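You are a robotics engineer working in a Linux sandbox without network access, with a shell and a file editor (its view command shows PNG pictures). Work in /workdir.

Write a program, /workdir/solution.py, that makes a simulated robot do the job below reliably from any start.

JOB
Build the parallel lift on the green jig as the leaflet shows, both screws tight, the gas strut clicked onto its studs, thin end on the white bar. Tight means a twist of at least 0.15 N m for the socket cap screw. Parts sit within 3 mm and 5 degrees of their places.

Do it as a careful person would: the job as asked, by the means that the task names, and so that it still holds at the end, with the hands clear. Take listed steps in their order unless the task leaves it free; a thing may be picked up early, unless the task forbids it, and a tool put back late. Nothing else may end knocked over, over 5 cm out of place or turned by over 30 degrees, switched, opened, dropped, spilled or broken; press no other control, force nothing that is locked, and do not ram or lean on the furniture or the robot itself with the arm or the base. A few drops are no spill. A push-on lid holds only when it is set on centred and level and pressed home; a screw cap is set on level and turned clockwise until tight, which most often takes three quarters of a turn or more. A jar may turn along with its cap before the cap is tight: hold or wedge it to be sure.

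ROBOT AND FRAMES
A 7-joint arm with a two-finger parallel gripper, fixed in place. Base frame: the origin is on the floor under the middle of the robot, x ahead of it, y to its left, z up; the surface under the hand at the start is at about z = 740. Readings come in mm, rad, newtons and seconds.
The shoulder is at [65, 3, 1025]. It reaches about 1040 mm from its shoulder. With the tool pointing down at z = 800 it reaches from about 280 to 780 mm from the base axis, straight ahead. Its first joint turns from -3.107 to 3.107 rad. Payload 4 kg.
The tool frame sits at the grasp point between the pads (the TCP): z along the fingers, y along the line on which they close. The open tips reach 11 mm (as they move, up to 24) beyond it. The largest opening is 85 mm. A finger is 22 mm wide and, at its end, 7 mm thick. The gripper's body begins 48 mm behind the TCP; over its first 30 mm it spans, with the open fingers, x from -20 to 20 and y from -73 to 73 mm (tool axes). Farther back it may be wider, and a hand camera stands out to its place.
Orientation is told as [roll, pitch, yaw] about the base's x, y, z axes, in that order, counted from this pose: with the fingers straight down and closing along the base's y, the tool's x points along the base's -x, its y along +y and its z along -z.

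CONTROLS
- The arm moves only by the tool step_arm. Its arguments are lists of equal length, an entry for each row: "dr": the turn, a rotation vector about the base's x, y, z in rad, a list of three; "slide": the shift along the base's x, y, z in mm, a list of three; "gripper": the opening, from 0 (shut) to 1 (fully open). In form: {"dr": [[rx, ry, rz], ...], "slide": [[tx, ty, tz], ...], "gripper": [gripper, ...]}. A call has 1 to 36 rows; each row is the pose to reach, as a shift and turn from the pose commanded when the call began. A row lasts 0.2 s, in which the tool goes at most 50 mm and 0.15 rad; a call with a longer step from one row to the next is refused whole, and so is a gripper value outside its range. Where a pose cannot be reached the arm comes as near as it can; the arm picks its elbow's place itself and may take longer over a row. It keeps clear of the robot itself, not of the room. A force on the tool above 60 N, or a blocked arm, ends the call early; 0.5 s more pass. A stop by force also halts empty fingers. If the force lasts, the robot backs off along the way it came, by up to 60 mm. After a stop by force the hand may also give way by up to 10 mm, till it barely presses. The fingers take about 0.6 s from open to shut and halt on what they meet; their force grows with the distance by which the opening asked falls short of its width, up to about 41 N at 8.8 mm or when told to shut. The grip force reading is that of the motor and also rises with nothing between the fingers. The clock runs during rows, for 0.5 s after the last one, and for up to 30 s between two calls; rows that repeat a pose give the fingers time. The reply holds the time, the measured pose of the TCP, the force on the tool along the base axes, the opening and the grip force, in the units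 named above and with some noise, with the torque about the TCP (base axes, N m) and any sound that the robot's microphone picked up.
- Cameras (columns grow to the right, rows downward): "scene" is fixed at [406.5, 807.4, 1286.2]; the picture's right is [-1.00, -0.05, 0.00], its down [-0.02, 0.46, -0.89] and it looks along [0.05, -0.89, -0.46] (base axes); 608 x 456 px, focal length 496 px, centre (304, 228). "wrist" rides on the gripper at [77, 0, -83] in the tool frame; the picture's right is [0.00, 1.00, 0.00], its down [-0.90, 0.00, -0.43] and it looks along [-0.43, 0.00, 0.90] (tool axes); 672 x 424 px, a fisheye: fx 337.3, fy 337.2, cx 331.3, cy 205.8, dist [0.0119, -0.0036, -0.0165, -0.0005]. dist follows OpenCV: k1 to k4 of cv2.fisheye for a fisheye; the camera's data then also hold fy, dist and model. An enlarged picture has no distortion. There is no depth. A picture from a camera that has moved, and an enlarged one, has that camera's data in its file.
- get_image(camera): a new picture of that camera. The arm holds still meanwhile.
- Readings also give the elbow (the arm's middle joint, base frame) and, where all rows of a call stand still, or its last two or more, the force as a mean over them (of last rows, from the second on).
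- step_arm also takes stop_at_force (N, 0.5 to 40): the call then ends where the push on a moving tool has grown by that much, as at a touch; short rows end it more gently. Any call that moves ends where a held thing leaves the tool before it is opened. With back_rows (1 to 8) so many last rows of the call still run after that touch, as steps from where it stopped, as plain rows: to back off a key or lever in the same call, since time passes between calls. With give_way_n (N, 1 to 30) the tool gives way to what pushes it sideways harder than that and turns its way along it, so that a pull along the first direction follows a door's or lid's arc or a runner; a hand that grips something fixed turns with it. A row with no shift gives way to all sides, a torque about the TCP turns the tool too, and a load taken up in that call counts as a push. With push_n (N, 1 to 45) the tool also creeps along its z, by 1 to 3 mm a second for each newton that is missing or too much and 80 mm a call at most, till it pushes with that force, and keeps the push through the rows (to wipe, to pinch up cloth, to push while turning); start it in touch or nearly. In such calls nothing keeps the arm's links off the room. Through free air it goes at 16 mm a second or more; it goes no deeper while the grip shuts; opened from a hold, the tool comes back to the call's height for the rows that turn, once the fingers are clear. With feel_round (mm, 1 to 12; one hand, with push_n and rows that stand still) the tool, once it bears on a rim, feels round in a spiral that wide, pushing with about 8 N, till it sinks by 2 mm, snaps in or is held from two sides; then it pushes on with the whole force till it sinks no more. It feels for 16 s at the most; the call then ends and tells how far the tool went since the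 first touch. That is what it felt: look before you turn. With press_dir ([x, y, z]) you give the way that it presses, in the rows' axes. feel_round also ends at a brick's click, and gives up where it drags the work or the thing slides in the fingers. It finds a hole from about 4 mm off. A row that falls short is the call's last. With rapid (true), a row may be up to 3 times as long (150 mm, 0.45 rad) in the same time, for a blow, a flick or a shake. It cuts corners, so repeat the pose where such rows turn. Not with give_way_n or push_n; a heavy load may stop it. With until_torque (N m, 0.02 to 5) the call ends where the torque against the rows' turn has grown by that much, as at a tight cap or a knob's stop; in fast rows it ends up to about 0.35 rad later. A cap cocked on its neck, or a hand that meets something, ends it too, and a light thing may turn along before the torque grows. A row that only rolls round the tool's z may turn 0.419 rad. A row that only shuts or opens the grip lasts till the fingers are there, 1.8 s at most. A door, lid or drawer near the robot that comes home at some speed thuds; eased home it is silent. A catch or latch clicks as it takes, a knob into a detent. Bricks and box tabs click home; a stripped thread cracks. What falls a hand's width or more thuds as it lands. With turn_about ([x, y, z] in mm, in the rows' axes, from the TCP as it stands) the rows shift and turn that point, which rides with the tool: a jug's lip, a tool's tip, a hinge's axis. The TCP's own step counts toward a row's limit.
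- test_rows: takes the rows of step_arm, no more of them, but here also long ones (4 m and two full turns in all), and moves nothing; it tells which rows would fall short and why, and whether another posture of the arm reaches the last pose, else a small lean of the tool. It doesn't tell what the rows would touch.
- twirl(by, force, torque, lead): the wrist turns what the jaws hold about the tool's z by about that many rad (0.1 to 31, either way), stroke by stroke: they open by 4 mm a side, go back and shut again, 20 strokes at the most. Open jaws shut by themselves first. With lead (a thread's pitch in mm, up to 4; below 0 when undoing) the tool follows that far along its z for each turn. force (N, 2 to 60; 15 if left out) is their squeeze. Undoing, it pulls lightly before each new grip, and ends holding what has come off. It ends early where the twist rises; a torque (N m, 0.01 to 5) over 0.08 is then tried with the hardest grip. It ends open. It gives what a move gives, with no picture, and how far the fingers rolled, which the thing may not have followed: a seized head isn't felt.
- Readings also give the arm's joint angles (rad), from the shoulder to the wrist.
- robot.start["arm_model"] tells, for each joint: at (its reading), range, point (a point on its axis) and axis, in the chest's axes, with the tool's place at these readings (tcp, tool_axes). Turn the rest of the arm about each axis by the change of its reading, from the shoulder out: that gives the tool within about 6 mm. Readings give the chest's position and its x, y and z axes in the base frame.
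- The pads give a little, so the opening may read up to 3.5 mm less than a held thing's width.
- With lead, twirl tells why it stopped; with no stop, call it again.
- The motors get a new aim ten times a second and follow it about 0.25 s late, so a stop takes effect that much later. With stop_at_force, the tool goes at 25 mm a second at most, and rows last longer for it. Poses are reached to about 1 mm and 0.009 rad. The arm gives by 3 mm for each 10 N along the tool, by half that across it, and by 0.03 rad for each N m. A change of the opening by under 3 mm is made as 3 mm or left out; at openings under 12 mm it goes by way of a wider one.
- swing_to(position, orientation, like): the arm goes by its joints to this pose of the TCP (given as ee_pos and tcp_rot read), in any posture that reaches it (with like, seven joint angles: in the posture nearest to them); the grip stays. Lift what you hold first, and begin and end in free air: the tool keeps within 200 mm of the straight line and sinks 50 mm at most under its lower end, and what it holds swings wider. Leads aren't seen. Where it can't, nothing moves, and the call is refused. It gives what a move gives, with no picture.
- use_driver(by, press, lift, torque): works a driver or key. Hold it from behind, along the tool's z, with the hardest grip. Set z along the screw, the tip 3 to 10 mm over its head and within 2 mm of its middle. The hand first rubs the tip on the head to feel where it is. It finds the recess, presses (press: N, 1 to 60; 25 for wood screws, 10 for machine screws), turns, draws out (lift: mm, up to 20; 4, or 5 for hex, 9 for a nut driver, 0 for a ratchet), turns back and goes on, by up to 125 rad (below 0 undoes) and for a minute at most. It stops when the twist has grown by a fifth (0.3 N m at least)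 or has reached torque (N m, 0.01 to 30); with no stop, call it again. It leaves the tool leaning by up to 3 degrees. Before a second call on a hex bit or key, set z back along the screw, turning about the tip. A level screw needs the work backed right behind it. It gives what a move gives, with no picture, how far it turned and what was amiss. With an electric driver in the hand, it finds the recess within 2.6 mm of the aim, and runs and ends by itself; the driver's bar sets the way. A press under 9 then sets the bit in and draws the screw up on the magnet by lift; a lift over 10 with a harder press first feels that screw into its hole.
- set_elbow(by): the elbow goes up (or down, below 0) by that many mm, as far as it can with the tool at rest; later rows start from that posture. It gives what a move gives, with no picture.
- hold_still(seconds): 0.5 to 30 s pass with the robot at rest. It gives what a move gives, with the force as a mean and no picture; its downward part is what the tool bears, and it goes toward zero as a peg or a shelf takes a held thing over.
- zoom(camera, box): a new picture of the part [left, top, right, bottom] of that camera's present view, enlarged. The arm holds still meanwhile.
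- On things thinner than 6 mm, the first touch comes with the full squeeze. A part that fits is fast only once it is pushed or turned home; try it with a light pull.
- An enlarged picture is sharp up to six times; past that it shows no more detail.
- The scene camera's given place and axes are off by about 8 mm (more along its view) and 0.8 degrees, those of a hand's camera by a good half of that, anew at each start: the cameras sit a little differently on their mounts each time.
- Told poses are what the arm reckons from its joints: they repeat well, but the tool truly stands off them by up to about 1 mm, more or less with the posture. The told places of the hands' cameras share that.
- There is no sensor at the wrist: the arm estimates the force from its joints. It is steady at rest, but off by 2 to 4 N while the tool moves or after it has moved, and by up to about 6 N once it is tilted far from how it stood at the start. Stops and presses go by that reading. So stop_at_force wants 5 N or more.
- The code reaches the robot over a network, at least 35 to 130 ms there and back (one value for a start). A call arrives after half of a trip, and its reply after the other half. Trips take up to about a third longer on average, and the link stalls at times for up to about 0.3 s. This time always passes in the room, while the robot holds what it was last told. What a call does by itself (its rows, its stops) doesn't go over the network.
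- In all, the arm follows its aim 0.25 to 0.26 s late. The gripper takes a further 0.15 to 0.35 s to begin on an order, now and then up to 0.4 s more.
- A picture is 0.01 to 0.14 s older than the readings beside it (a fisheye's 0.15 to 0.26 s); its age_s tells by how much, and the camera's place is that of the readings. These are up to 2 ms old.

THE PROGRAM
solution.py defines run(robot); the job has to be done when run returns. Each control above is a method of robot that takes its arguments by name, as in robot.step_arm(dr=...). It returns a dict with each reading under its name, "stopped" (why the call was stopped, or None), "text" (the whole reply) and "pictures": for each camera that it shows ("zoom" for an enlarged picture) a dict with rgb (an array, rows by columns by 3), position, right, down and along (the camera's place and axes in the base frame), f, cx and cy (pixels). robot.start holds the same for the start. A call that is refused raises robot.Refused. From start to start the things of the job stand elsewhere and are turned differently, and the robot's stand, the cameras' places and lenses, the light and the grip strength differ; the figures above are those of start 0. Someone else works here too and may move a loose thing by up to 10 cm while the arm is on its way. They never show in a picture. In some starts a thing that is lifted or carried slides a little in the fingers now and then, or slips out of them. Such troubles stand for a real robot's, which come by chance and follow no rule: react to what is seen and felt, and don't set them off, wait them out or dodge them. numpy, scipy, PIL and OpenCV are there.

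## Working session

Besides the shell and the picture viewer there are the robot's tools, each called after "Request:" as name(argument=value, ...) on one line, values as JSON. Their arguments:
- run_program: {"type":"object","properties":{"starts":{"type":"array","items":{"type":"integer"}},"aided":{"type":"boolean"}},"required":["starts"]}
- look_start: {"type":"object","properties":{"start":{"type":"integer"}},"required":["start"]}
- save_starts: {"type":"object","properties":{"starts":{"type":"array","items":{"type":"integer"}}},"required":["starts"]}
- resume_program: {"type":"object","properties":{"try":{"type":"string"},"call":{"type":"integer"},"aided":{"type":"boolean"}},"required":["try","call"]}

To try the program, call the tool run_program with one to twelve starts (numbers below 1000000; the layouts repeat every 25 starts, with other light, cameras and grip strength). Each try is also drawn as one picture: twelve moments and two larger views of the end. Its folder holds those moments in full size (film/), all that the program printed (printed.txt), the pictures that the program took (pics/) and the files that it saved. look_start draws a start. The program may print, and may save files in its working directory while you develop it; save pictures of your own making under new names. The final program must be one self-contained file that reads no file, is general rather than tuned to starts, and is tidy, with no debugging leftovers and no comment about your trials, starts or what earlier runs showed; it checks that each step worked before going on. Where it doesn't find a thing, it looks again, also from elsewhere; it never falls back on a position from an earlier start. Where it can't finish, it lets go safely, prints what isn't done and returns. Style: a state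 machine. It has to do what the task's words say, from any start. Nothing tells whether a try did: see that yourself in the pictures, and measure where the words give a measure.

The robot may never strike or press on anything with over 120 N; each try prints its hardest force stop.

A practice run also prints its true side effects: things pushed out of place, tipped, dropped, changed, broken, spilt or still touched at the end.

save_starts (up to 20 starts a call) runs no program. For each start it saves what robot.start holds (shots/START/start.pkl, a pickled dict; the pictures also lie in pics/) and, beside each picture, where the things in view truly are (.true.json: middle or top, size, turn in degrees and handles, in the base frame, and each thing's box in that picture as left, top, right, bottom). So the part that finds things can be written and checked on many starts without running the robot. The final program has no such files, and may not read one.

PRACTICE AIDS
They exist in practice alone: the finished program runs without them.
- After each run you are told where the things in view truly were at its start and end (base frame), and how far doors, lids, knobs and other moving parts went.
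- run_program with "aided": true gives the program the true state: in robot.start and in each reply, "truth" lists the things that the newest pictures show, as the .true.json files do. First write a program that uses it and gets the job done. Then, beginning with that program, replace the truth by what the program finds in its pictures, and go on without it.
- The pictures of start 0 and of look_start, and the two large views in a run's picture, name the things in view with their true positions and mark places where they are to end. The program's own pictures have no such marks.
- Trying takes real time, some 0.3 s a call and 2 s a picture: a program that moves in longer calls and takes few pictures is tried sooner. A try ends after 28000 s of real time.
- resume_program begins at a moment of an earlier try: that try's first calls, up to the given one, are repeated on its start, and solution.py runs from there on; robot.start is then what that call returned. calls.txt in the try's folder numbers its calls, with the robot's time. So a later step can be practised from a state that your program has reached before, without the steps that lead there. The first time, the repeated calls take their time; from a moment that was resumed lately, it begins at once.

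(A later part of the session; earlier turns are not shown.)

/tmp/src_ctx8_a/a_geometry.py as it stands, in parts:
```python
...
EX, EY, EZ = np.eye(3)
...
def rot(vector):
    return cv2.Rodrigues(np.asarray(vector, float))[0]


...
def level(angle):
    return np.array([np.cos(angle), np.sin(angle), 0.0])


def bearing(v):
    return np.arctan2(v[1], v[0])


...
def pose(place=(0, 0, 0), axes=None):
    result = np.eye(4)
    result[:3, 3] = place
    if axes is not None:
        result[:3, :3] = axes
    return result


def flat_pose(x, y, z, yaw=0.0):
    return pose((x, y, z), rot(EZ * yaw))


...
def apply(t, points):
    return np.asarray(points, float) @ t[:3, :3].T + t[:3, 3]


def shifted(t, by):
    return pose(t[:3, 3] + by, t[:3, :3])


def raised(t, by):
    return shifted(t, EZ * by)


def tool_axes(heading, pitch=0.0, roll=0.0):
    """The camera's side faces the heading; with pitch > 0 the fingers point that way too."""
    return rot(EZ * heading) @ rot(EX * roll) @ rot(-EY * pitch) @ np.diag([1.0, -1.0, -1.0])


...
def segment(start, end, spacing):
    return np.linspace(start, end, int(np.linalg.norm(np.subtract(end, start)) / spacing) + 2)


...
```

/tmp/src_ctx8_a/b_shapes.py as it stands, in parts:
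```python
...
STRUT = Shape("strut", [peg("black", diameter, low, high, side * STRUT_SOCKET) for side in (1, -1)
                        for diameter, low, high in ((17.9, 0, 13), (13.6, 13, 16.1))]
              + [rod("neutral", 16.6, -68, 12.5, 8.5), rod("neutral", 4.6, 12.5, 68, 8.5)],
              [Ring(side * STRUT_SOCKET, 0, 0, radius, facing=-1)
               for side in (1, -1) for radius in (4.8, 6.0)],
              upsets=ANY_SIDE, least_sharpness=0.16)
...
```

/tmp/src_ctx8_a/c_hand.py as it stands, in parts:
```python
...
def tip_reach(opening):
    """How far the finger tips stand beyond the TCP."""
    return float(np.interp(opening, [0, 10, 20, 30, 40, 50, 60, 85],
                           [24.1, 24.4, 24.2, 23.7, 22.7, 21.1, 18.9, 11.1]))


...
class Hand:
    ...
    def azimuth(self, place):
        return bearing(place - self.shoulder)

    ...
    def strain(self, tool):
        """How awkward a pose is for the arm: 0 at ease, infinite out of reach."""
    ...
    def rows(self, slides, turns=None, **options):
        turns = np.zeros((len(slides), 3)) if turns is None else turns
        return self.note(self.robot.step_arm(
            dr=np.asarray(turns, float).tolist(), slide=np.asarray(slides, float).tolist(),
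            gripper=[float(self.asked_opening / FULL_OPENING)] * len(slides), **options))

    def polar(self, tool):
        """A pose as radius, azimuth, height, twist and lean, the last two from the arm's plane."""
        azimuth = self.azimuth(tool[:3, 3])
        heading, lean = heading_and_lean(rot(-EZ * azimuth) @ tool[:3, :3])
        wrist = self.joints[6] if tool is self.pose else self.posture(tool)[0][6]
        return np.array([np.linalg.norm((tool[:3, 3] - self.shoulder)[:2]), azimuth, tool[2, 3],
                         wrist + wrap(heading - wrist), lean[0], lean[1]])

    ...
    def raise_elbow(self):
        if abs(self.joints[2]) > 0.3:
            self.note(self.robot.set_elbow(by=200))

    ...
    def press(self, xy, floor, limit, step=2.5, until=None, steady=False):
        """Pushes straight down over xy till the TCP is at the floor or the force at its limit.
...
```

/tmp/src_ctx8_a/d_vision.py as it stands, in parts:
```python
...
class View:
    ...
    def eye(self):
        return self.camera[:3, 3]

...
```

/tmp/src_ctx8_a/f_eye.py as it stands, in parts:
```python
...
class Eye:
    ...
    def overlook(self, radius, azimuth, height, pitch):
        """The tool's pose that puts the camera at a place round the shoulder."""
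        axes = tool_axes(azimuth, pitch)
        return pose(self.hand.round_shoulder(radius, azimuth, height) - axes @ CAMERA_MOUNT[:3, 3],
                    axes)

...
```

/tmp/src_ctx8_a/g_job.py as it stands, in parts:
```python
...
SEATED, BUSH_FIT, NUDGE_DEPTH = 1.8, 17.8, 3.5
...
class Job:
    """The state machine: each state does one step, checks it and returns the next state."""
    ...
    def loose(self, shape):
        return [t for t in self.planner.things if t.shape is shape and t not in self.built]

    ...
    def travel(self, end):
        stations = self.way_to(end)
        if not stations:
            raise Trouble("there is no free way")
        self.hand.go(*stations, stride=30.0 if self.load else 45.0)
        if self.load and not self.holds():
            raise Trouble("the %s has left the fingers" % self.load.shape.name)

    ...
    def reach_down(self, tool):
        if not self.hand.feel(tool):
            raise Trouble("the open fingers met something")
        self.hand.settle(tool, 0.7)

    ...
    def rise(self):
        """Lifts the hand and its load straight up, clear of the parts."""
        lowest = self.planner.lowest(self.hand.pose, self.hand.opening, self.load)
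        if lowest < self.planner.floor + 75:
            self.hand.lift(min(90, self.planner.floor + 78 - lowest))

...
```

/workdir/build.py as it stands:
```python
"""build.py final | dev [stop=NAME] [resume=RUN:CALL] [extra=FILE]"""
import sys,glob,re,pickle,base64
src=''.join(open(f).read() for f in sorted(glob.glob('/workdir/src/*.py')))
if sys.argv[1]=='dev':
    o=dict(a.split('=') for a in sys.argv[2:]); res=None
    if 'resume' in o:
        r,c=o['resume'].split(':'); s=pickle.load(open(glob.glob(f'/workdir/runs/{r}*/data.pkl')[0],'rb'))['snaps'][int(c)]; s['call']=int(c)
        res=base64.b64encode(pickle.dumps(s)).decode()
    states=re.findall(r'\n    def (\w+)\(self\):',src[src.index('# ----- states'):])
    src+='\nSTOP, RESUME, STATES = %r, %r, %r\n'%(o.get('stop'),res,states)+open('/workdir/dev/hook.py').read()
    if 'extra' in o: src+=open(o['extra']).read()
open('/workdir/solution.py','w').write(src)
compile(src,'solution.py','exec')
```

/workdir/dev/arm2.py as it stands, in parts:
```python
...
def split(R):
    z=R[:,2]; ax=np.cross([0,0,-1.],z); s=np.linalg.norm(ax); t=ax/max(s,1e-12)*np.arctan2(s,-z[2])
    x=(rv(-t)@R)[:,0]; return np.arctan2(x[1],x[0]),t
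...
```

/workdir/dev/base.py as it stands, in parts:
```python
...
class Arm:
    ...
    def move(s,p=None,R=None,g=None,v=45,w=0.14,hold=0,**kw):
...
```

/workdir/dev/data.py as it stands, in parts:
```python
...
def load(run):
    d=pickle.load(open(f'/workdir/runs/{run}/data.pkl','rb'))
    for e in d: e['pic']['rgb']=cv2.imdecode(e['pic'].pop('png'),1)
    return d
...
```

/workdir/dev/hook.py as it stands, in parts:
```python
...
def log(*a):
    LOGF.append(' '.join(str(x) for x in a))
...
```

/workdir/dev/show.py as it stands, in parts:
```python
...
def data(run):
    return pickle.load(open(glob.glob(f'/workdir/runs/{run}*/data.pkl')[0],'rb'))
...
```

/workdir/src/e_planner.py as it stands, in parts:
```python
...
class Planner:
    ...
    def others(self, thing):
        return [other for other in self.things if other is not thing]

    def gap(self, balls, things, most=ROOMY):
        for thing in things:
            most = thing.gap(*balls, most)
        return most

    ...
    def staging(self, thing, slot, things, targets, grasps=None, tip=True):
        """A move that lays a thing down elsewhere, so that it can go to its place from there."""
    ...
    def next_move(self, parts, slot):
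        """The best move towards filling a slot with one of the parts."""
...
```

Request:
run_program(starts=[40,67,88,52], aided=true)

```text
start 40: the program ran to its end; ended at 179 s after 76 calls; force stops 0; side effects: none; picture: runs/039_start40/film.png
truly, at the start (base frame, mm): ground pivot dowel middle [456.0, 443.0, 769.0], turned -95.0 degrees; flanged bush middle [494.0, 222.0, 753.0], turned -156.0 degrees; ground pivot dowel middle [452.0, 393.0, 769.0], turned -95.0 degrees; flanged bush middle [666.0, 229.0, 753.0], turned -40.0 degrees; ground pivot dowel middle [448.0, 344.0, 769.0], turned -95.0 degrees; flanged bush middle [379.0, 315.0, 753.0], turned -107.0 degrees; ground pivot dowel middle [444.0, 294.0, 769.0], turned -95.0 degrees; flanged bush middle [610.0, 209.0, 753.0], turned 8.0 degrees; plain lift bar middle [416.0, 21.0, 750.0], turned -102.0 degrees; studded lift bar middle [652.0, 417.0, 760.0], turned 67.0 degrees; lift side plate middle [539.0, -300.0, 760.0], turned 0.0 degrees; lift side plate middle [611.0, -300.0, 760.0], turned 0.0 degrees; socket cap screw middle [833.0, -306.0, 745.0], turned 35.0 degrees; socket cap screw middle [484.0, -222.0, 745.0], turned 135.0 degrees; short gas strut middle [687.0, -294.0, 749.0], turned -84.0 degrees
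truly, at the end (base frame, mm): ground pivot dowel middle [456.0, 443.0, 769.0], turned -95.0 degrees; flanged bush middle [494.0, 222.0, 753.0], turned -156.0 degrees; ground pivot dowel middle [452.0, 393.0, 769.0], turned -95.0 degrees; flanged bush middle [666.0, 229.0, 753.0], turned -40.0 degrees; ground pivot dowel middle [448.0, 344.0, 769.0], turned -95.0 degrees; flanged bush middle [379.0, 315.0, 753.0], turned -107.0 degrees; ground pivot dowel middle [444.0, 294.0, 769.0], turned -95.0 degrees; flanged bush middle [610.0, 209.0, 753.0], turned 8.0 degrees; plain lift bar middle [416.0, 21.0, 750.0], turned -102.0 degrees; studded lift bar middle [652.0, 417.0, 760.0], turned 67.0 degrees; lift side plate middle [539.0, -300.0, 760.0], turned 0.0 degrees; lift side plate middle [611.0, -300.0, 760.0], turned 0.0 degrees; socket cap screw middle [833.0, -306.0, 745.0], turned 35.0 degrees; socket cap screw middle [484.0, -222.0, 745.0], turned 135.0 degrees; short gas strut middle [728.0, -348.0, 749.0], turned 30.0 degrees; t-handle hex key middle [428.0, -419.0, 795.0], turned -97.0 degrees
truth tilt 0 belief [(0, 0.49)] left None
truth tilt 0 belief [(0, 0.47)] left 1
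no fake move

start 67: the program ran to its end; ended at 179 s after 77 calls; force stops 0; side effects: none; picture: runs/039_start67/film.png
truly, at the start (base frame, mm): ground pivot dowel middle [387.0, 370.0, 769.0], turned -90.0 degrees; flanged bush middle [362.0, 82.0, 753.0], turned -93.0 degrees; ground pivot dowel middle [387.0, 320.0, 769.0], turned -90.0 degrees; flanged bush middle [623.0, 164.0, 753.0], turned 36.0 degrees; ground pivot dowel middle [387.0, 270.0, 769.0], turned -90.0 degrees; flanged bush middle [337.0, 281.0, 753.0], turned -163.0 degrees; ground pivot dowel middle [387.0, 220.0, 769.0], turned -90.0 degrees; flanged bush middle [335.0, 368.0, 753.0], turned 92.0 degrees; plain lift bar middle [372.0, -111.0, 750.0], turned -85.0 degrees; studded lift bar middle [620.0, 332.0, 760.0], turned 123.0 degrees; lift side plate middle [465.0, -377.0, 760.0], turned 2.0 degrees; lift side plate middle [537.0, -374.0, 760.0], turned 2.0 degrees; socket cap screw middle [696.0, -159.0, 745.0], turned 10.0 degrees; socket cap screw middle [491.0, -235.0, 745.0], turned 173.0 degrees; short gas strut middle [714.0, -390.0, 749.0], turned -80.0 degrees; t-handle hex key middle [387.0, -439.0, 795.0], turned -89.0 degrees
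truly, at the end (base frame, mm): ground pivot dowel middle [387.0, 370.0, 769.0], turned -90.0 degrees; flanged bush middle [362.0, 82.0, 753.0], turned -93.0 degrees; ground pivot dowel middle [387.0, 320.0, 769.0], turned -90.0 degrees; flanged bush middle [623.0, 164.0, 753.0], turned 36.0 degrees; ground pivot dowel middle [387.0, 270.0, 769.0], turned -90.0 degrees; flanged bush middle [337.0, 281.0, 753.0], turned -163.0 degrees; ground pivot dowel middle [387.0, 220.0, 769.0], turned -90.0 degrees; flanged bush middle [335.0, 368.0, 753.0], turned 92.0 degrees; plain lift bar middle [372.0, -111.0, 750.0], turned -85.0 degrees; studded lift bar middle [620.0, 332.0, 760.0], turned 123.0 degrees; lift side plate middle [465.0, -377.0, 760.0], turned 2.0 degrees; lift side plate middle [537.0, -374.0, 760.0], turned 2.0 degrees; socket cap screw middle [696.0, -159.0, 745.0], turned 10.0 degrees; socket cap screw middle [491.0, -235.0, 745.0], turned 173.0 degrees; short gas strut middle [668.0, -440.0, 749.0], turned -1.0 degrees; t-handle hex key middle [387.0, -439.0, 795.0], turned -89.0 degrees
truth tilt 0 belief [(0, 0.49)] left None
truth tilt 0 belief [(0, 0.44)] left 1
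no fake move

start 88: the program ran to its end; ended at 178 s after 77 calls; force stops 0; side effects: none; picture: runs/039_start88/film.png
truly, at the start (base frame, mm): ground pivot dowel middle [314.0, 517.0, 769.0], turned -90.0 degrees; flanged bush middle [355.0, 635.0, 753.0], turned 121.0 degrees; ground pivot dowel middle [314.0, 467.0, 769.0], turned -90.0 degrees; flanged bush middle [694.0, 388.0, 753.0], turned -30.0 degrees; ground pivot dowel middle [315.0, 417.0, 769.0], turned -90.0 degrees; flanged bush middle [429.0, 559.0, 753.0], turned 102.0 degrees; ground pivot dowel middle [315.0, 367.0, 769.0], turned -90.0 degrees; flanged bush middle [587.0, 358.0, 753.0], turned 124.0 degrees; plain lift bar middle [323.0, 134.0, 750.0], turned -103.0 degrees; studded lift bar middle [475.0, 425.0, 760.0], turned -90.0 degrees; lift side plate middle [411.0, -205.0, 760.0], turned 5.0 degrees; lift side plate middle [483.0, -199.0, 760.0], turned 5.0 degrees; socket cap screw middle [600.0, -113.0, 745.0], turned -165.0 degrees; socket cap screw middle [272.0, -186.0, 745.0], turned 142.0 degrees; short gas strut middle [671.0, -266.0, 749.0], turned -106.0 degrees; pin and bush board middle [343.0, 442.0, 747.0], turned -90.0 degrees
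truly, at the end (base frame, mm): ground pivot dowel middle [314.0, 517.0, 769.0], turned -90.0 degrees; flanged bush middle [355.0, 635.0, 753.0], turned 121.0 degrees; ground pivot dowel middle [314.0, 467.0, 769.0], turned -90.0 degrees; flanged bush middle [694.0, 388.0, 753.0], turned -30.0 degrees; ground pivot dowel middle [315.0, 417.0, 769.0], turned -90.0 degrees; flanged bush middle [429.0, 559.0, 753.0], turned 102.0 degrees; ground pivot dowel middle [315.0, 367.0, 769.0], turned -90.0 degrees; flanged bush middle [587.0, 358.0, 753.0], turned 124.0 degrees; plain lift bar middle [323.0, 134.0, 750.0], turned -103.0 degrees; studded lift bar middle [475.0, 425.0, 760.0], turned -90.0 degrees; lift side plate middle [411.0, -205.0, 760.0], turned 5.0 degrees; lift side plate middle [483.0, -199.0, 760.0], turned 5.0 degrees; socket cap screw middle [600.0, -113.0, 745.0], turned -165.0 degrees; socket cap screw middle [272.0, -186.0, 745.0], turned 142.0 degrees; short gas strut middle [689.0, -244.0, 749.0], turned 120.0 degrees; t-handle hex key middle [331.0, -275.0, 795.0], turned -90.0 degrees
truth tilt 0 belief [(0, 0.46)] left None
truth tilt 0 belief [(0, 0.45)] left 1
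no fake move

start 52: the program ran to its end; ended at 92 s after 43 calls; force stops 0; side effects: none; picture: runs/039_start52/film.png
truly, at the start (base frame, mm): ground pivot dowel middle [487.0, 249.0, 769.0], turned -60.0 degrees; flanged bush middle [401.0, 364.0, 753.0], turned -65.0 degrees; ground pivot dowel middle [512.0, 205.0, 769.0], turned -60.0 degrees; flanged bush middle [634.0, 364.0, 753.0], turned 135.0 degrees; ground pivot dowel middle [537.0, 162.0, 769.0], turned -60.0 degrees; flanged bush middle [465.0, -75.0, 753.0], turned 179.0 degrees; ground pivot dowel middle [561.0, 119.0, 769.0], turned -60.0 degrees; flanged bush middle [367.0, 246.0, 753.0], turned -124.0 degrees; plain lift bar middle [407.0, -212.0, 750.0], turned -91.0 degrees; studded lift bar middle [519.0, 39.0, 760.0], turned -177.0 degrees; lift side plate middle [537.0, -423.0, 760.0], turned -22.0 degrees; lift side plate middle [604.0, -450.0, 760.0], turned -22.0 degrees; socket cap screw middle [398.0, -423.0, 745.0], turned 143.0 degrees; socket cap screw middle [371.0, -512.0, 745.0], turned -38.0 degrees; short gas strut middle [724.0, -481.0, 749.0], turned -59.0 degrees; side plate rest middle [571.0, -437.0, 748.0], turned -112.0 degrees
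truly, at the end (base frame, mm): ground pivot dowel middle [487.0, 249.0, 769.0], turned -60.0 degrees; flanged bush middle [401.0, 364.0, 753.0], turned -65.0 degrees; ground pivot dowel middle [512.0, 205.0, 769.0], turned -60.0 degrees; flanged bush middle [634.0, 364.0, 753.0], turned 135.0 degrees; ground pivot dowel middle [537.0, 162.0, 769.0], turned -60.0 degrees; flanged bush middle [465.0, -75.0, 753.0], turned 179.0 degrees; ground pivot dowel middle [561.0, 119.0, 769.0], turned -60.0 degrees; flanged bush middle [367.0, 246.0, 753.0], turned -124.0 degrees; plain lift bar middle [407.0, -212.0, 750.0], turned -91.0 degrees; studded lift bar middle [519.0, 39.0, 760.0], turned -177.0 degrees; lift side plate middle [537.0, -423.0, 760.0], turned -22.0 degrees; lift side plate middle [604.0, -450.0, 760.0], turned -22.0 degrees; socket cap screw middle [398.0, -423.0, 745.0], turned 143.0 degrees; socket cap screw middle [371.0, -512.0, 745.0], turned -38.0 degrees; short gas strut middle [724.0, -481.0, 749.0], turned -59.0 degrees; side plate rest middle [571.0, -437.0, 748.0], turned -112.0 degrees
truth tilt 0 belief [(0, 0.46)] left None
no fake move
```

```bash
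cd /workdir && awk '/UPSET/{f=1} f' runs/039_start40/log.txt | cut -c1-220 | grep -v '^       [a-z]' | head -60
```

```text
UPSET truth ([687.0, -294.0, 749.0], -84.0, 0) belief [('strut [ 687.33 -293.17  747.96] yaw -84.1 sc 0.77 sh 0.49 wk 0.00 share 1.00', 0)]
   #44 step_arm n23  pos [ 680.4 -288.   799.5] F [ 1.6  0.7 -2.6] w 30.8 j2 -0.01  
   #45 step_arm n12 {'stop_at_force': 8.0} pos [ 680.3 -287.9  768.7] F [-0.3  0.9 -2.4] w 30.8 j2 -0.02  
   #46 step_arm n2  pos [ 680.3 -287.9  768.9] F [-0.4  0.9 -2.2] w 17.6 j2 -0.02  
   #47 step_arm n1  pos [ 680.6 -287.9  784. ] F [-0.5 -0.7 -5.6] w 17.6 j2 -0.02  
      HELD short gas strut at [687.0, -294.0, 764.0] in tool [ 0.74  0.49 -1.34] yaw -84.0 tilt 0 belief tilt 180
== lay_down strut after call 47
   #48 step_arm n31  pos [ 704.9 -321.2  784. ] F [ 1.6  2.  -2.2] w 17.6 j2 0.98  
      HELD short gas strut at [719.0, -334.0, 773.0] in tool [-0.05  0.53 -0.97] yaw 30.0 tilt 75 belief tilt 105
   #49 step_arm n7 {'stop_at_force': 8.0} pos [ 705.2 -322.9  774.6] F [ 1.3  2.7 -4.5] w 17.6 j2 1.00  
      HELD short gas strut at [719.0, -335.0, 763.0] in tool [-0.1  -0.31 -1.25] yaw 30.0 tilt 75 belief tilt 106
   #50 step_arm n1  pos [ 705.5 -321.3  773.3] F [ 0.4  3.5 -3.4] w 17.6 j2 1.00  
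      HELD short gas strut at [720.0, -334.0, 762.0] in tool [ 0.18  0.37 -0.67] yaw 30.0 tilt 75 belief tilt 105
   #51 step_arm n1  pos [ 705.5 -321.9  771.5] F [ 0.   2.9 -3. ] w 17.6 j2 1.00  
      HELD short gas strut at [720.0, -334.0, 760.0] in tool [ 0.47 -0.04 -1.  ] yaw 30.0 tilt 75 belief tilt 106
   #52 step_arm n1  pos [ 705.3 -322.   770.3] F [ 0.9  2.3 -2.7] w 17.6 j2 1.00  
      HELD short gas strut at [720.0, -334.0, 759.0] in tool [ 0.69  0.1  -1.09] yaw 30.0 tilt 75 belief tilt 105
   #53 step_arm n1  pos [ 705.3 -321.9  770.4] F [ 1.   2.2 -2.5] w 17.6 j2 1.00  
      HELD short gas strut at [720.0, -334.0, 759.0] in tool [ 0.66  0.1  -0.97] yaw 30.0 tilt 75 belief tilt 106
== leave_on_table strut after call 53
   #54 step_arm n2  pos [ 705.3 -321.9  770.5] F [ 0.9  2.1 -2.1] w 26.4 j2 1.00  
      HELD short gas strut at [728.0, -348.0, 749.0] in tool [ 0.57  0.31 18.05] yaw 30.0 tilt 0 belief tilt 106
   #55 step_arm n8  pos [ 692.3 -300.   785.9] F [ 3.1  3.8 -2.3] w 26.4 j2 1.01  
   #56 step_arm n4  pos [ 692.  -300.5  848.3] F [ 2.1  2.8 -2.6] w 26.4 j2 0.97  
== survey strut after call 56
   #57 step_arm n22  pos [ 316.3 -256.5  995.2] F [ 1.4  0.  -1.6] w 85.2 j2 0.41  
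   #58 zoom pic17
   #59 step_arm n10  pos [ 403.6 -112.7  994.9] F [ 1.2 -0.1 -2.2] w 85.2 j2 0.17  
   #60 zoom pic18
   #61 step_arm n10  pos [417.2  58.  995.2] F [ 1.4 -1.5 -3. ] w 85.2 j2 -0.07  
   #62 zoom pic19
   #63 step_arm n10  pos [351.7 215.  995.4] F [ 1.2 -0.3 -3.1] w 85.2 j2 -0.30  
   #64 zoom pic20
   #65 step_arm n10  pos [221.2 324.1 995.5] F [-0.5 -2.1 -2.1] w 85.2 j2 -0.54  
   #66 zoom pic21
   #67 step_arm n11  pos [ 339.3  562.8 1067. ] F [ 0.3 -0.6 -3.9] w 85.2 j2 -0.46  
   #68 zoom pic22
   #69 step_arm n11  pos [ 565.4  372.  1067.1] F [ 0.1  1.1 -2.2] w 85.2 j2 -0.33  
   #70 zoom pic23
   #71 step_arm n11  pos [ 679.4   99.8 1068.4] F [ 0.5  1.5 -3.3] w 85.2 j2 -0.18  
   #72 zoom pic24
   #73 step_arm n11  pos [ 656.7 -194.5 1067.1] F [-0.3  1.1 -1.6] w 85.2 j2 -0.04  
   #74 zoom pic25
   #75 step_arm n11  pos [ 502.4 -445.9 1067.3] F [0.5 1.1 0.2] w 85.2 j2 0.12  
   #76 zoom pic26
== find_parts strut after call 76
   cpu 22 s
UPSET truth ([728.0, -348.0, 749.0], 30.0, 0) belief [('strut [ 728.23 -347.56  747.96] yaw 30.0 sc 0.76 sh 0.47 wk 0.00 share 1.00', 0)]
```

```bash
cd /workdir/dev && cat > t38.py <<'E'
import glob,pickle
for f in sorted(glob.glob('/workdir/runs/03[3-8]*/data.pkl')):
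    D=pickle.load(open(f,'rb')); out=[]
    for k,e in enumerate(D['pics']):
        for t in e['truth']:
            if 'strut' in t['name'] and not (e['load'] and e['load'][0]=='strut'):
                v=(tuple(t['centre']),t['tilt'])
                if not out or out[-1][1]!=v: out.append((k,v))
    if len(out)>2 or any(v[1]>3 for _,v in out): print(f.split('/')[-2],out)
E
python t38.py; cd ..; for r in 67 88; do grep -A1 -E "leave_on_table" runs/039_start$r/log.txt | head -3;  grep HELD runs/039_start$r/log.txt | tail -2; done
```

```text
033_start16 [(0, ((870.0, -377.0, 749.0), 0)), (80, ((760.0, -398.0, 749.0), 0)), (93, ((702.0, 152.0, 749.0), 0))]
036_start28 [(0, ((815.0, -387.0, 749.0), 0)), (175, ((816.0, -387.0, 749.0), 0)), (192, ((818.0, -388.0, 749.0), 0)), (209, ((819.0, -389.0, 749.0), 0)), (226, ((821.0, -390.0, 749.0), 0)), (260, ((823.0, -391.0, 749.0), 0)), (276, ((823.0, -390.0, 749.0), 0)), (292, ((822.0, -388.0, 749.0), 0)), (309, ((823.0, -388.0, 749.0), 0)), (326, ((824.0, -389.0, 749.0), 0))]
036_start33 [(0, ((969.0, -412.0, 749.0), 0)), (177, ((808.0, -271.0, 756.0), 32)), (194, ((704.0, 151.0, 749.0), 0))]
036_start37 [(0, ((759.0, -517.0, 749.0), 0)), (150, ((684.0, -325.0, 756.0), 79)), (167, ((818.0, 80.0, 749.0), 169)), (232, ((791.0, 162.0, 749.0), 169)), (265, ((782.0, 167.0, 749.0), 169)), (283, ((668.0, -145.0, 797.0), 173)), (293, ((668.0, -146.0, 797.0), 173)), (300, ((672.0, 98.0, 749.0), 169)), (307, ((675.0, 95.0, 749.0), 169)), (341, ((667.0, -147.0, 797.0), 173)), (351, ((668.0, -147.0, 797.0), 173))]
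036_start41 [(0, ((870.0, -377.0, 749.0), 0)), (268, ((754.0, -397.0, 749.0), 0)), (284, ((734.0, -400.0, 749.0), 0))]
== leave_on_table strut after call 54
   #55 step_arm n2  pos [ 646.7 -404.6  770.4] F [-0.5 -1.   2.2] w 26.2 j2 0.59  
      HELD short gas strut at [667.0, -423.0, 758.0] in tool [ 0.73  0.34 -0.25] yaw 0.0 tilt 74 belief tilt 106
      HELD short gas strut at [668.0, -440.0, 749.0] in tool [ 1.07  1.31 19.32] yaw -1.0 tilt 0 belief tilt 106
== leave_on_table strut after call 54
   #55 step_arm n2  pos [ 661.6 -283.7  770.2] F [ 0.5 -0.2  3.2] w 26.5 j2 -0.88  
      HELD short gas strut at [667.0, -257.0, 759.0] in tool [-0.71  0.26 -0.99] yaw 120.0 tilt 75 belief tilt 105
      HELD short gas strut at [689.0, -244.0, 749.0] in tool [-0.85 -5.29 25.96] yaw 120.0 tilt 0 belief tilt 105
```

```bash
cd /workdir/dev && python - <<'E'
import pickle
D=pickle.load(open('/workdir/runs/036_start37/data.pkl','rb'))
print([(k,D['pics'][k]['call']) for k in (150,167,232,265,283,300,307,341)])
print(sorted(D['snaps'])[-30:])
for c in sorted(D['snaps'])[-14:]:
    s=D['snaps'][c]; print(c,[ (n,p[:3,3].round()) for n,p in s['loose'] if n=='strut'],[i for i,x in enumerate(s['slots']) if not x['done']])
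E
```

```text
[(150, 992), (167, 1039), (232, 1185), (265, 1266), (283, 1376), (300, 1493), (307, 1521), (341, 1658)]
[725, 750, 784, 793, 822, 861, 870, 891, 914, 936, 958, 978, 1010, 1057, 1090, 1123, 1156, 1203, 1237, 1284, 1325, 1394, 1463, 1490, 1539, 1573, 1607, 1676, 1727, 1760]
1156 [('strut', array([814.,  78., 754.]))] [14]
1203 [('strut', array([791., 161., 740.]))] [14]
1237 [('strut', array([787., 160., 764.]))] [14]
1284 [('strut', array([781., 167., 740.]))] [14]
1325 [] [14]
1394 [] [14]
1463 [('strut', array([ 668., -146.,  800.]))] [14]
1490 [('strut', array([672.,  99., 740.]))] [14]
1539 [('strut', array([675.,  95., 740.]))] [14]
1573 [('strut', array([675.,  94., 741.]))] [14]
1607 [] [14]
1676 [] [14]
1727 [('strut', array([ 668., -146.,  800.]))] [14]
1760 [] [14]
```

```bash
cd /workdir && cat > dev/upset.py <<'E'
# practice only: rolls the strut with the finger tips, and tries tipping it when it lies upside down
UP = dict(rounds=0, tips=0)
def strut_truth(j):
    c = j.loose(STRUT)[0].centre
    j.travel(j.eye.overlook(min(640, j.hand.polar(pose(c))[0] - 40), j.hand.azimuth(c), 1050, 0.5))
    return [t for t in j.robot.r.get_image(camera='wrist')['truth'] if 'strut' in t['name']][0]
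def choose(j):
    j.slot = slot = j.slots[-1]
    j.hand.raise_elbow()
    UP['rounds'] += 1
    part = j.loose(STRUT)[0]
    if UP['rounds'] == 1:
        j.move = j.planner.staging(part, None, j.planner.others(part), {}); j.part = part
        j.plan = lambda only=None: j.planner.staging(only, None, j.planner.others(only), {})
        return j.inspect
    j.plan = lambda only=None: j.planner.next_move([only], j.slot)
    T = strut_truth(j)
    print('truth', T['centre'], T['yaw'], T['tilt'], 'belief', part.posture)
    if UP['rounds'] > 9: return None
    part.pose = flat_pose(*T['centre'][:2], j.planner.floor, np.radians(T['yaw'])) @ STRUT.rests[3 if T['tilt'] > 150 else 0]
    if T['tilt'] > 150 and UP['tips'] < 2:
        UP['tips'] += 1; print('tip')
        j.move = j.planner.next_move([part], slot); j.part = part
        return j.inspect
    options = []
    for side, flip, pitch in itertools.product((1, -1), (0, np.pi), (0, 0.06)):
        u = level(bearing(part.pose[:3, 0]) + side * np.pi / 2)
        axes = rot(np.cross(level(j.hand.azimuth(part.centre)), EZ) * pitch) @ tool_axes(bearing(u) + flip)
        top = apply(part.pose, (-20, 0, 8.5)) + EZ * 8.3
        tool = pose(top - 8 * u - axes[:, 2] * tip_reach(0), axes)
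        room = j.planner.gap((shifted(part.pose, 40 * u)[:3, 3][None], np.zeros(1)), j.planner.others(part), 60)
        options.append((j.hand.strain(tool) + j.hand.strain(shifted(tool, 44 * u + 30 * EZ)) + 10 * pitch - room / 30, tool, u))
    cost, tool, u = min(options, key=lambda o: o[0])
    print('roll cost %.1f' % cost)
    hand = j.hand; hand.asked_opening = 0
    j.travel(raised(tool, 25)); j.reach_down(raised(tool, 5))
    hand.press(tool[:2, 3], tool[2, 3] - 4, 4, step=1.5)
    for k in range(4):
        hand.rows(list(segment(np.zeros(3), 11 * u, 2.5) - (NUDGE_DEPTH if k == 0 else 0) * EZ))
    j.rise()
    return j.choose
Job.choose = choose
verdict = lambda j, p: None
E
python build.py dev extra=dev/upset.py
```

```text
(no output)
```

Request:
run_program(starts=[40,88], aided=true)

```text
start 40: the program ran to its end; ended at 350 s after 190 calls; force stops 0; side effects: none; picture: runs/040_start40/film.png
truly, at the start (base frame, mm): ground pivot dowel middle [456.0, 443.0, 769.0], turned -95.0 degrees; flanged bush middle [494.0, 222.0, 753.0], turned -156.0 degrees; ground pivot dowel middle [452.0, 393.0, 769.0], turned -95.0 degrees; flanged bush middle [666.0, 229.0, 753.0], turned -40.0 degrees; ground pivot dowel middle [448.0, 344.0, 769.0], turned -95.0 degrees; flanged bush middle [379.0, 315.0, 753.0], turned -107.0 degrees; ground pivot dowel middle [444.0, 294.0, 769.0], turned -95.0 degrees; flanged bush middle [610.0, 209.0, 753.0], turned 8.0 degrees; plain lift bar middle [416.0, 21.0, 750.0], turned -102.0 degrees; studded lift bar middle [652.0, 417.0, 760.0], turned 67.0 degrees; lift side plate middle [539.0, -300.0, 760.0], turned 0.0 degrees; lift side plate middle [611.0, -300.0, 760.0], turned 0.0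 degrees; socket cap screw middle [833.0, -306.0, 745.0], turned 35.0 degrees; socket cap screw middle [484.0, -222.0, 745.0], turned 135.0 degrees; short gas strut middle [687.0, -294.0, 749.0], turned -84.0 degrees
truly, at the end (base frame, mm): ground pivot dowel middle [456.0, 443.0, 769.0], turned -95.0 degrees; flanged bush middle [494.0, 222.0, 753.0], turned -156.0 degrees; ground pivot dowel middle [452.0, 393.0, 769.0], turned -95.0 degrees; flanged bush middle [666.0, 229.0, 753.0], turned -40.0 degrees; ground pivot dowel middle [448.0, 344.0, 769.0], turned -95.0 degrees; flanged bush middle [379.0, 315.0, 753.0], turned -107.0 degrees; ground pivot dowel middle [444.0, 294.0, 769.0], turned -95.0 degrees; flanged bush middle [610.0, 209.0, 753.0], turned 8.0 degrees; plain lift bar middle [416.0, 21.0, 750.0], turned -102.0 degrees; studded lift bar middle [652.0, 417.0, 760.0], turned 67.0 degrees; lift side plate middle [539.0, -300.0, 760.0], turned 0.0 degrees; lift side plate middle [611.0, -300.0, 760.0], turned 0.0 degrees; socket cap screw middle [833.0, -306.0, 745.0], turned 35.0 degrees; socket cap screw middle [484.0, -222.0, 745.0], turned 135.0 degrees; short gas strut middle [668.0, -405.0, 749.0], turned -64.0 degrees; side plate rest middle [575.0, -300.0, 748.0], turned -90.0 degrees
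truth [719.0, -335.0, 749.0] -60.0 0 belief 0
roll cost -0.8
truth [682.0, -356.0, 749.0] -65.0 0 belief 0
roll cost -1.1
truth [724.0, -337.0, 749.0] -54.0 0 belief 0
roll cost -0.8
truth [688.0, -363.0, 749.0] -61.0 0 belief 0
roll cost -0.8
truth [728.0, -341.0, 749.0] -47.0 0 belief 0
roll cost -0.6
truth [695.0, -370.0, 749.0] -57.0 0 belief 0
roll cost -0.4
truth [734.0, -345.0, 749.0] -39.0 0 belief 0
roll cost 0.2
truth [704.0, -380.0, 749.0] -54.0 0 belief 0
roll cost -0.4
truth [668.0, -405.0, 749.0] -64.0 0 belief 0

start 88: the program ran to its end; ended at 355 s after 189 calls; force stops 0; side effects: none; picture: runs/040_start88/film.png
truly, at the start (base frame, mm): ground pivot dowel middle [314.0, 517.0, 769.0], turned -90.0 degrees; flanged bush middle [355.0, 635.0, 753.0], turned 121.0 degrees; ground pivot dowel middle [314.0, 467.0, 769.0], turned -90.0 degrees; flanged bush middle [694.0, 388.0, 753.0], turned -30.0 degrees; ground pivot dowel middle [315.0, 417.0, 769.0], turned -90.0 degrees; flanged bush middle [429.0, 559.0, 753.0], turned 102.0 degrees; ground pivot dowel middle [315.0, 367.0, 769.0], turned -90.0 degrees; flanged bush middle [587.0, 358.0, 753.0], turned 124.0 degrees; plain lift bar middle [323.0, 134.0, 750.0], turned -103.0 degrees; studded lift bar middle [475.0, 425.0, 760.0], turned -90.0 degrees; lift side plate middle [411.0, -205.0, 760.0], turned 5.0 degrees; lift side plate middle [483.0, -199.0, 760.0], turned 5.0 degrees; socket cap screw middle [600.0, -113.0, 745.0], turned -165.0 degrees; socket cap screw middle [272.0, -186.0, 745.0], turned 142.0 degrees; short gas strut middle [671.0, -266.0, 749.0], turned -106.0 degrees; pin and bush board middle [343.0, 442.0, 747.0], turned -90.0 degrees
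truly, at the end (base frame, mm): ground pivot dowel middle [314.0, 517.0, 769.0], turned -90.0 degrees; flanged bush middle [355.0, 635.0, 753.0], turned 121.0 degrees; ground pivot dowel middle [314.0, 467.0, 769.0], turned -90.0 degrees; flanged bush middle [694.0, 388.0, 753.0], turned -30.0 degrees; ground pivot dowel middle [315.0, 417.0, 769.0], turned -90.0 degrees; flanged bush middle [429.0, 559.0, 753.0], turned 102.0 degrees; ground pivot dowel middle [315.0, 367.0, 769.0], turned -90.0 degrees; flanged bush middle [587.0, 358.0, 753.0], turned 124.0 degrees; plain lift bar middle [323.0, 134.0, 750.0], turned -103.0 degrees; studded lift bar middle [475.0, 425.0, 760.0], turned -90.0 degrees; lift side plate middle [411.0, -205.0, 760.0], turned 5.0 degrees; lift side plate middle [483.0, -199.0, 760.0], turned 5.0 degrees; socket cap screw middle [600.0, -113.0, 745.0], turned -165.0 degrees; socket cap screw middle [272.0, -186.0, 745.0], turned 142.0 degrees; short gas strut middle [715.0, -270.0, 749.0], turned -27.0 degrees; side plate rest middle [447.0, -202.0, 748.0], turned -85.0 degrees
truth [668.0, -256.0, 749.0] -30.0 0 belief 0
roll cost -1.7
truth [689.0, -218.0, 749.0] -22.0 0 belief 0
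roll cost -1.6
truth [705.0, -177.0, 749.0] -8.0 0 belief 0
roll cost -1.7
truth [699.0, -223.0, 749.0] -21.0 0 belief 0
roll cost -1.6
truth [714.0, -179.0, 749.0] -3.0 0 belief 0
roll cost -1.7
truth [713.0, -221.0, 749.0] -7.0 0 belief 0
roll cost -1.7
truth [707.0, -266.0, 749.0] -26.0 0 belief 0
roll cost -1.6
truth [726.0, -225.0, 749.0] -13.0 0 belief 0
roll cost -1.7
truth [715.0, -270.0, 749.0] -27.0 0 belief 0
```

```bash
cd /workdir && cat > dev/upset.py <<'E'
# practice only: prints the strut's true tilt at each choice, starting with a survey
UP = dict(rounds=0)
_choose = Job.choose
def choose(j):
    UP['rounds'] += 1
    if UP['rounds'] == 1:
        j.troubles = 1; j.slots[-1].picks = 0
        return j.survey
    T = [t for e in j.robot.pics[-10:] for t in e['truth'] if 'strut' in t['name']]
    print('truth', T and (T[-1]['centre'], T[-1]['tilt']), 'belief', [(p.posture, round(float(p.sharpness), 2)) for p in j.loose(STRUT)])
    if UP['rounds'] > 9: return None
    return _choose(j)
Job.choose = choose
_take = Job.take
def take(j):
    m = j.move; print('  take', m.thing.posture, m.grasp.use, m.final, 'cost %.1f' % m.target.cost)
    return _take(j)
Job.take = take
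E
python build.py dev resume=036_start37:1490 extra=dev/upset.py
```

```text
(no output)
```

Request:
resume_program(try="036_start37", call=1490, aided=true)

```text
start 37: the program ran to its end; ended at 3298 s after 247 calls; force stops 0; side effects: none; picture: runs/041_start37/film.png
truly, at the start (base frame, mm): ground pivot dowel middle [498.0, 259.0, 769.0], turned -87.0 degrees; flanged bush middle [667.0, 249.0, 753.0], turned -72.0 degrees; ground pivot dowel middle [501.0, 209.0, 769.0], turned -87.0 degrees; flanged bush middle [519.0, 45.0, 753.0], turned -104.0 degrees; ground pivot dowel middle [503.0, 159.0, 769.0], turned -87.0 degrees; flanged bush middle [508.0, 402.0, 753.0], turned 89.0 degrees; ground pivot dowel middle [506.0, 109.0, 769.0], turned -87.0 degrees; flanged bush middle [440.0, 97.0, 753.0], turned -162.0 degrees; plain lift bar middle [446.0, -133.0, 750.0], turned -85.0 degrees; studded lift bar middle [745.0, 186.0, 760.0], turned -100.0 degrees; lift side plate middle [571.0, -443.0, 760.0], turned 6.0 degrees; lift side plate middle [643.0, -435.0, 760.0], turned 6.0 degrees; socket cap screw middle [480.0, -316.0, 745.0], turned 86.0 degrees; socket cap screw middle [729.0, -353.0, 745.0], turned 11.0 degrees; short gas strut middle [759.0, -517.0, 749.0], turned -98.0 degrees; t-handle hex key middle [477.0, -513.0, 795.0], turned -89.0 degrees
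truly, at the end (base frame, mm): ground pivot dowel middle [638.0, -26.0, 773.0], turned -108.0 degrees; ground pivot dowel middle [728.0, -26.0, 773.0], turned -109.0 degrees; ground pivot dowel middle [562.0, -275.0, 773.0], turned 99.0 degrees; ground pivot dowel middle [652.0, -275.0, 773.0], turned -131.0 degrees; plain lift bar middle [600.0, -150.0, 770.0], turned 73.0 degrees; studded lift bar middle [690.0, -150.0, 780.0], turned 73.0 degrees; lift side plate middle [682.0, -26.0, 790.0], turned 91.0 degrees; lift side plate middle [607.0, -275.0, 790.0], turned 90.0 degrees; socket cap screw middle [683.0, -26.0, 788.0], turned 119.0 degrees; socket cap screw middle [607.0, -274.0, 788.0], turned -179.0 degrees; short gas strut middle [668.0, -145.0, 800.0], turned -90.0 degrees; pin and bush board middle [530.0, 186.0, 747.0], turned -87.0 degrees
truth ([672.0, 98.0, 749.0], 169) belief [(0, 0.39)]
  take 3 tip False cost 12.2
truth ([743.0, 159.0, 749.0], 169) belief [(0, 0.43)]
  take 3 tip False cost 12.0
truth ([757.0, 133.0, 749.0], 90) belief [(0, 0.43)]
  take 2 tip False cost 4.0
truth ([739.0, 155.0, 749.0], 0) belief [(0, 0.46)]
  take 0 place True cost 0.3
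truth ([669.0, -146.0, 824.0], 0) belief []
truth ([669.0, -146.0, 824.0], 0) belief []
The lift is built.
VERDICT ['white bar off [0. 1. 0.] yaw -180 tilt 0']
```

```bash
cd /workdir && cat > dev/miss.py <<'E'
# practice only: spoils the aim of first insertions
DICE, SPOILT = np.random.default_rng(int(time.time())), set()
_insert = Job.insert
def insert(j):
    if j.slot.name not in SPOILT and DICE.random() < 0.7:
        SPOILT.add(j.slot.name)
        d = DICE.uniform(1.5, 3.0) * level(DICE.uniform(0, 7))
        j.move.target.at = shifted(j.move.target.at, d); log('   SPOILT', j.slot.name, d)
    return _insert(j)
Job.insert = insert
E
python build.py dev extra=dev/miss.py
```

```text
(no output)
```

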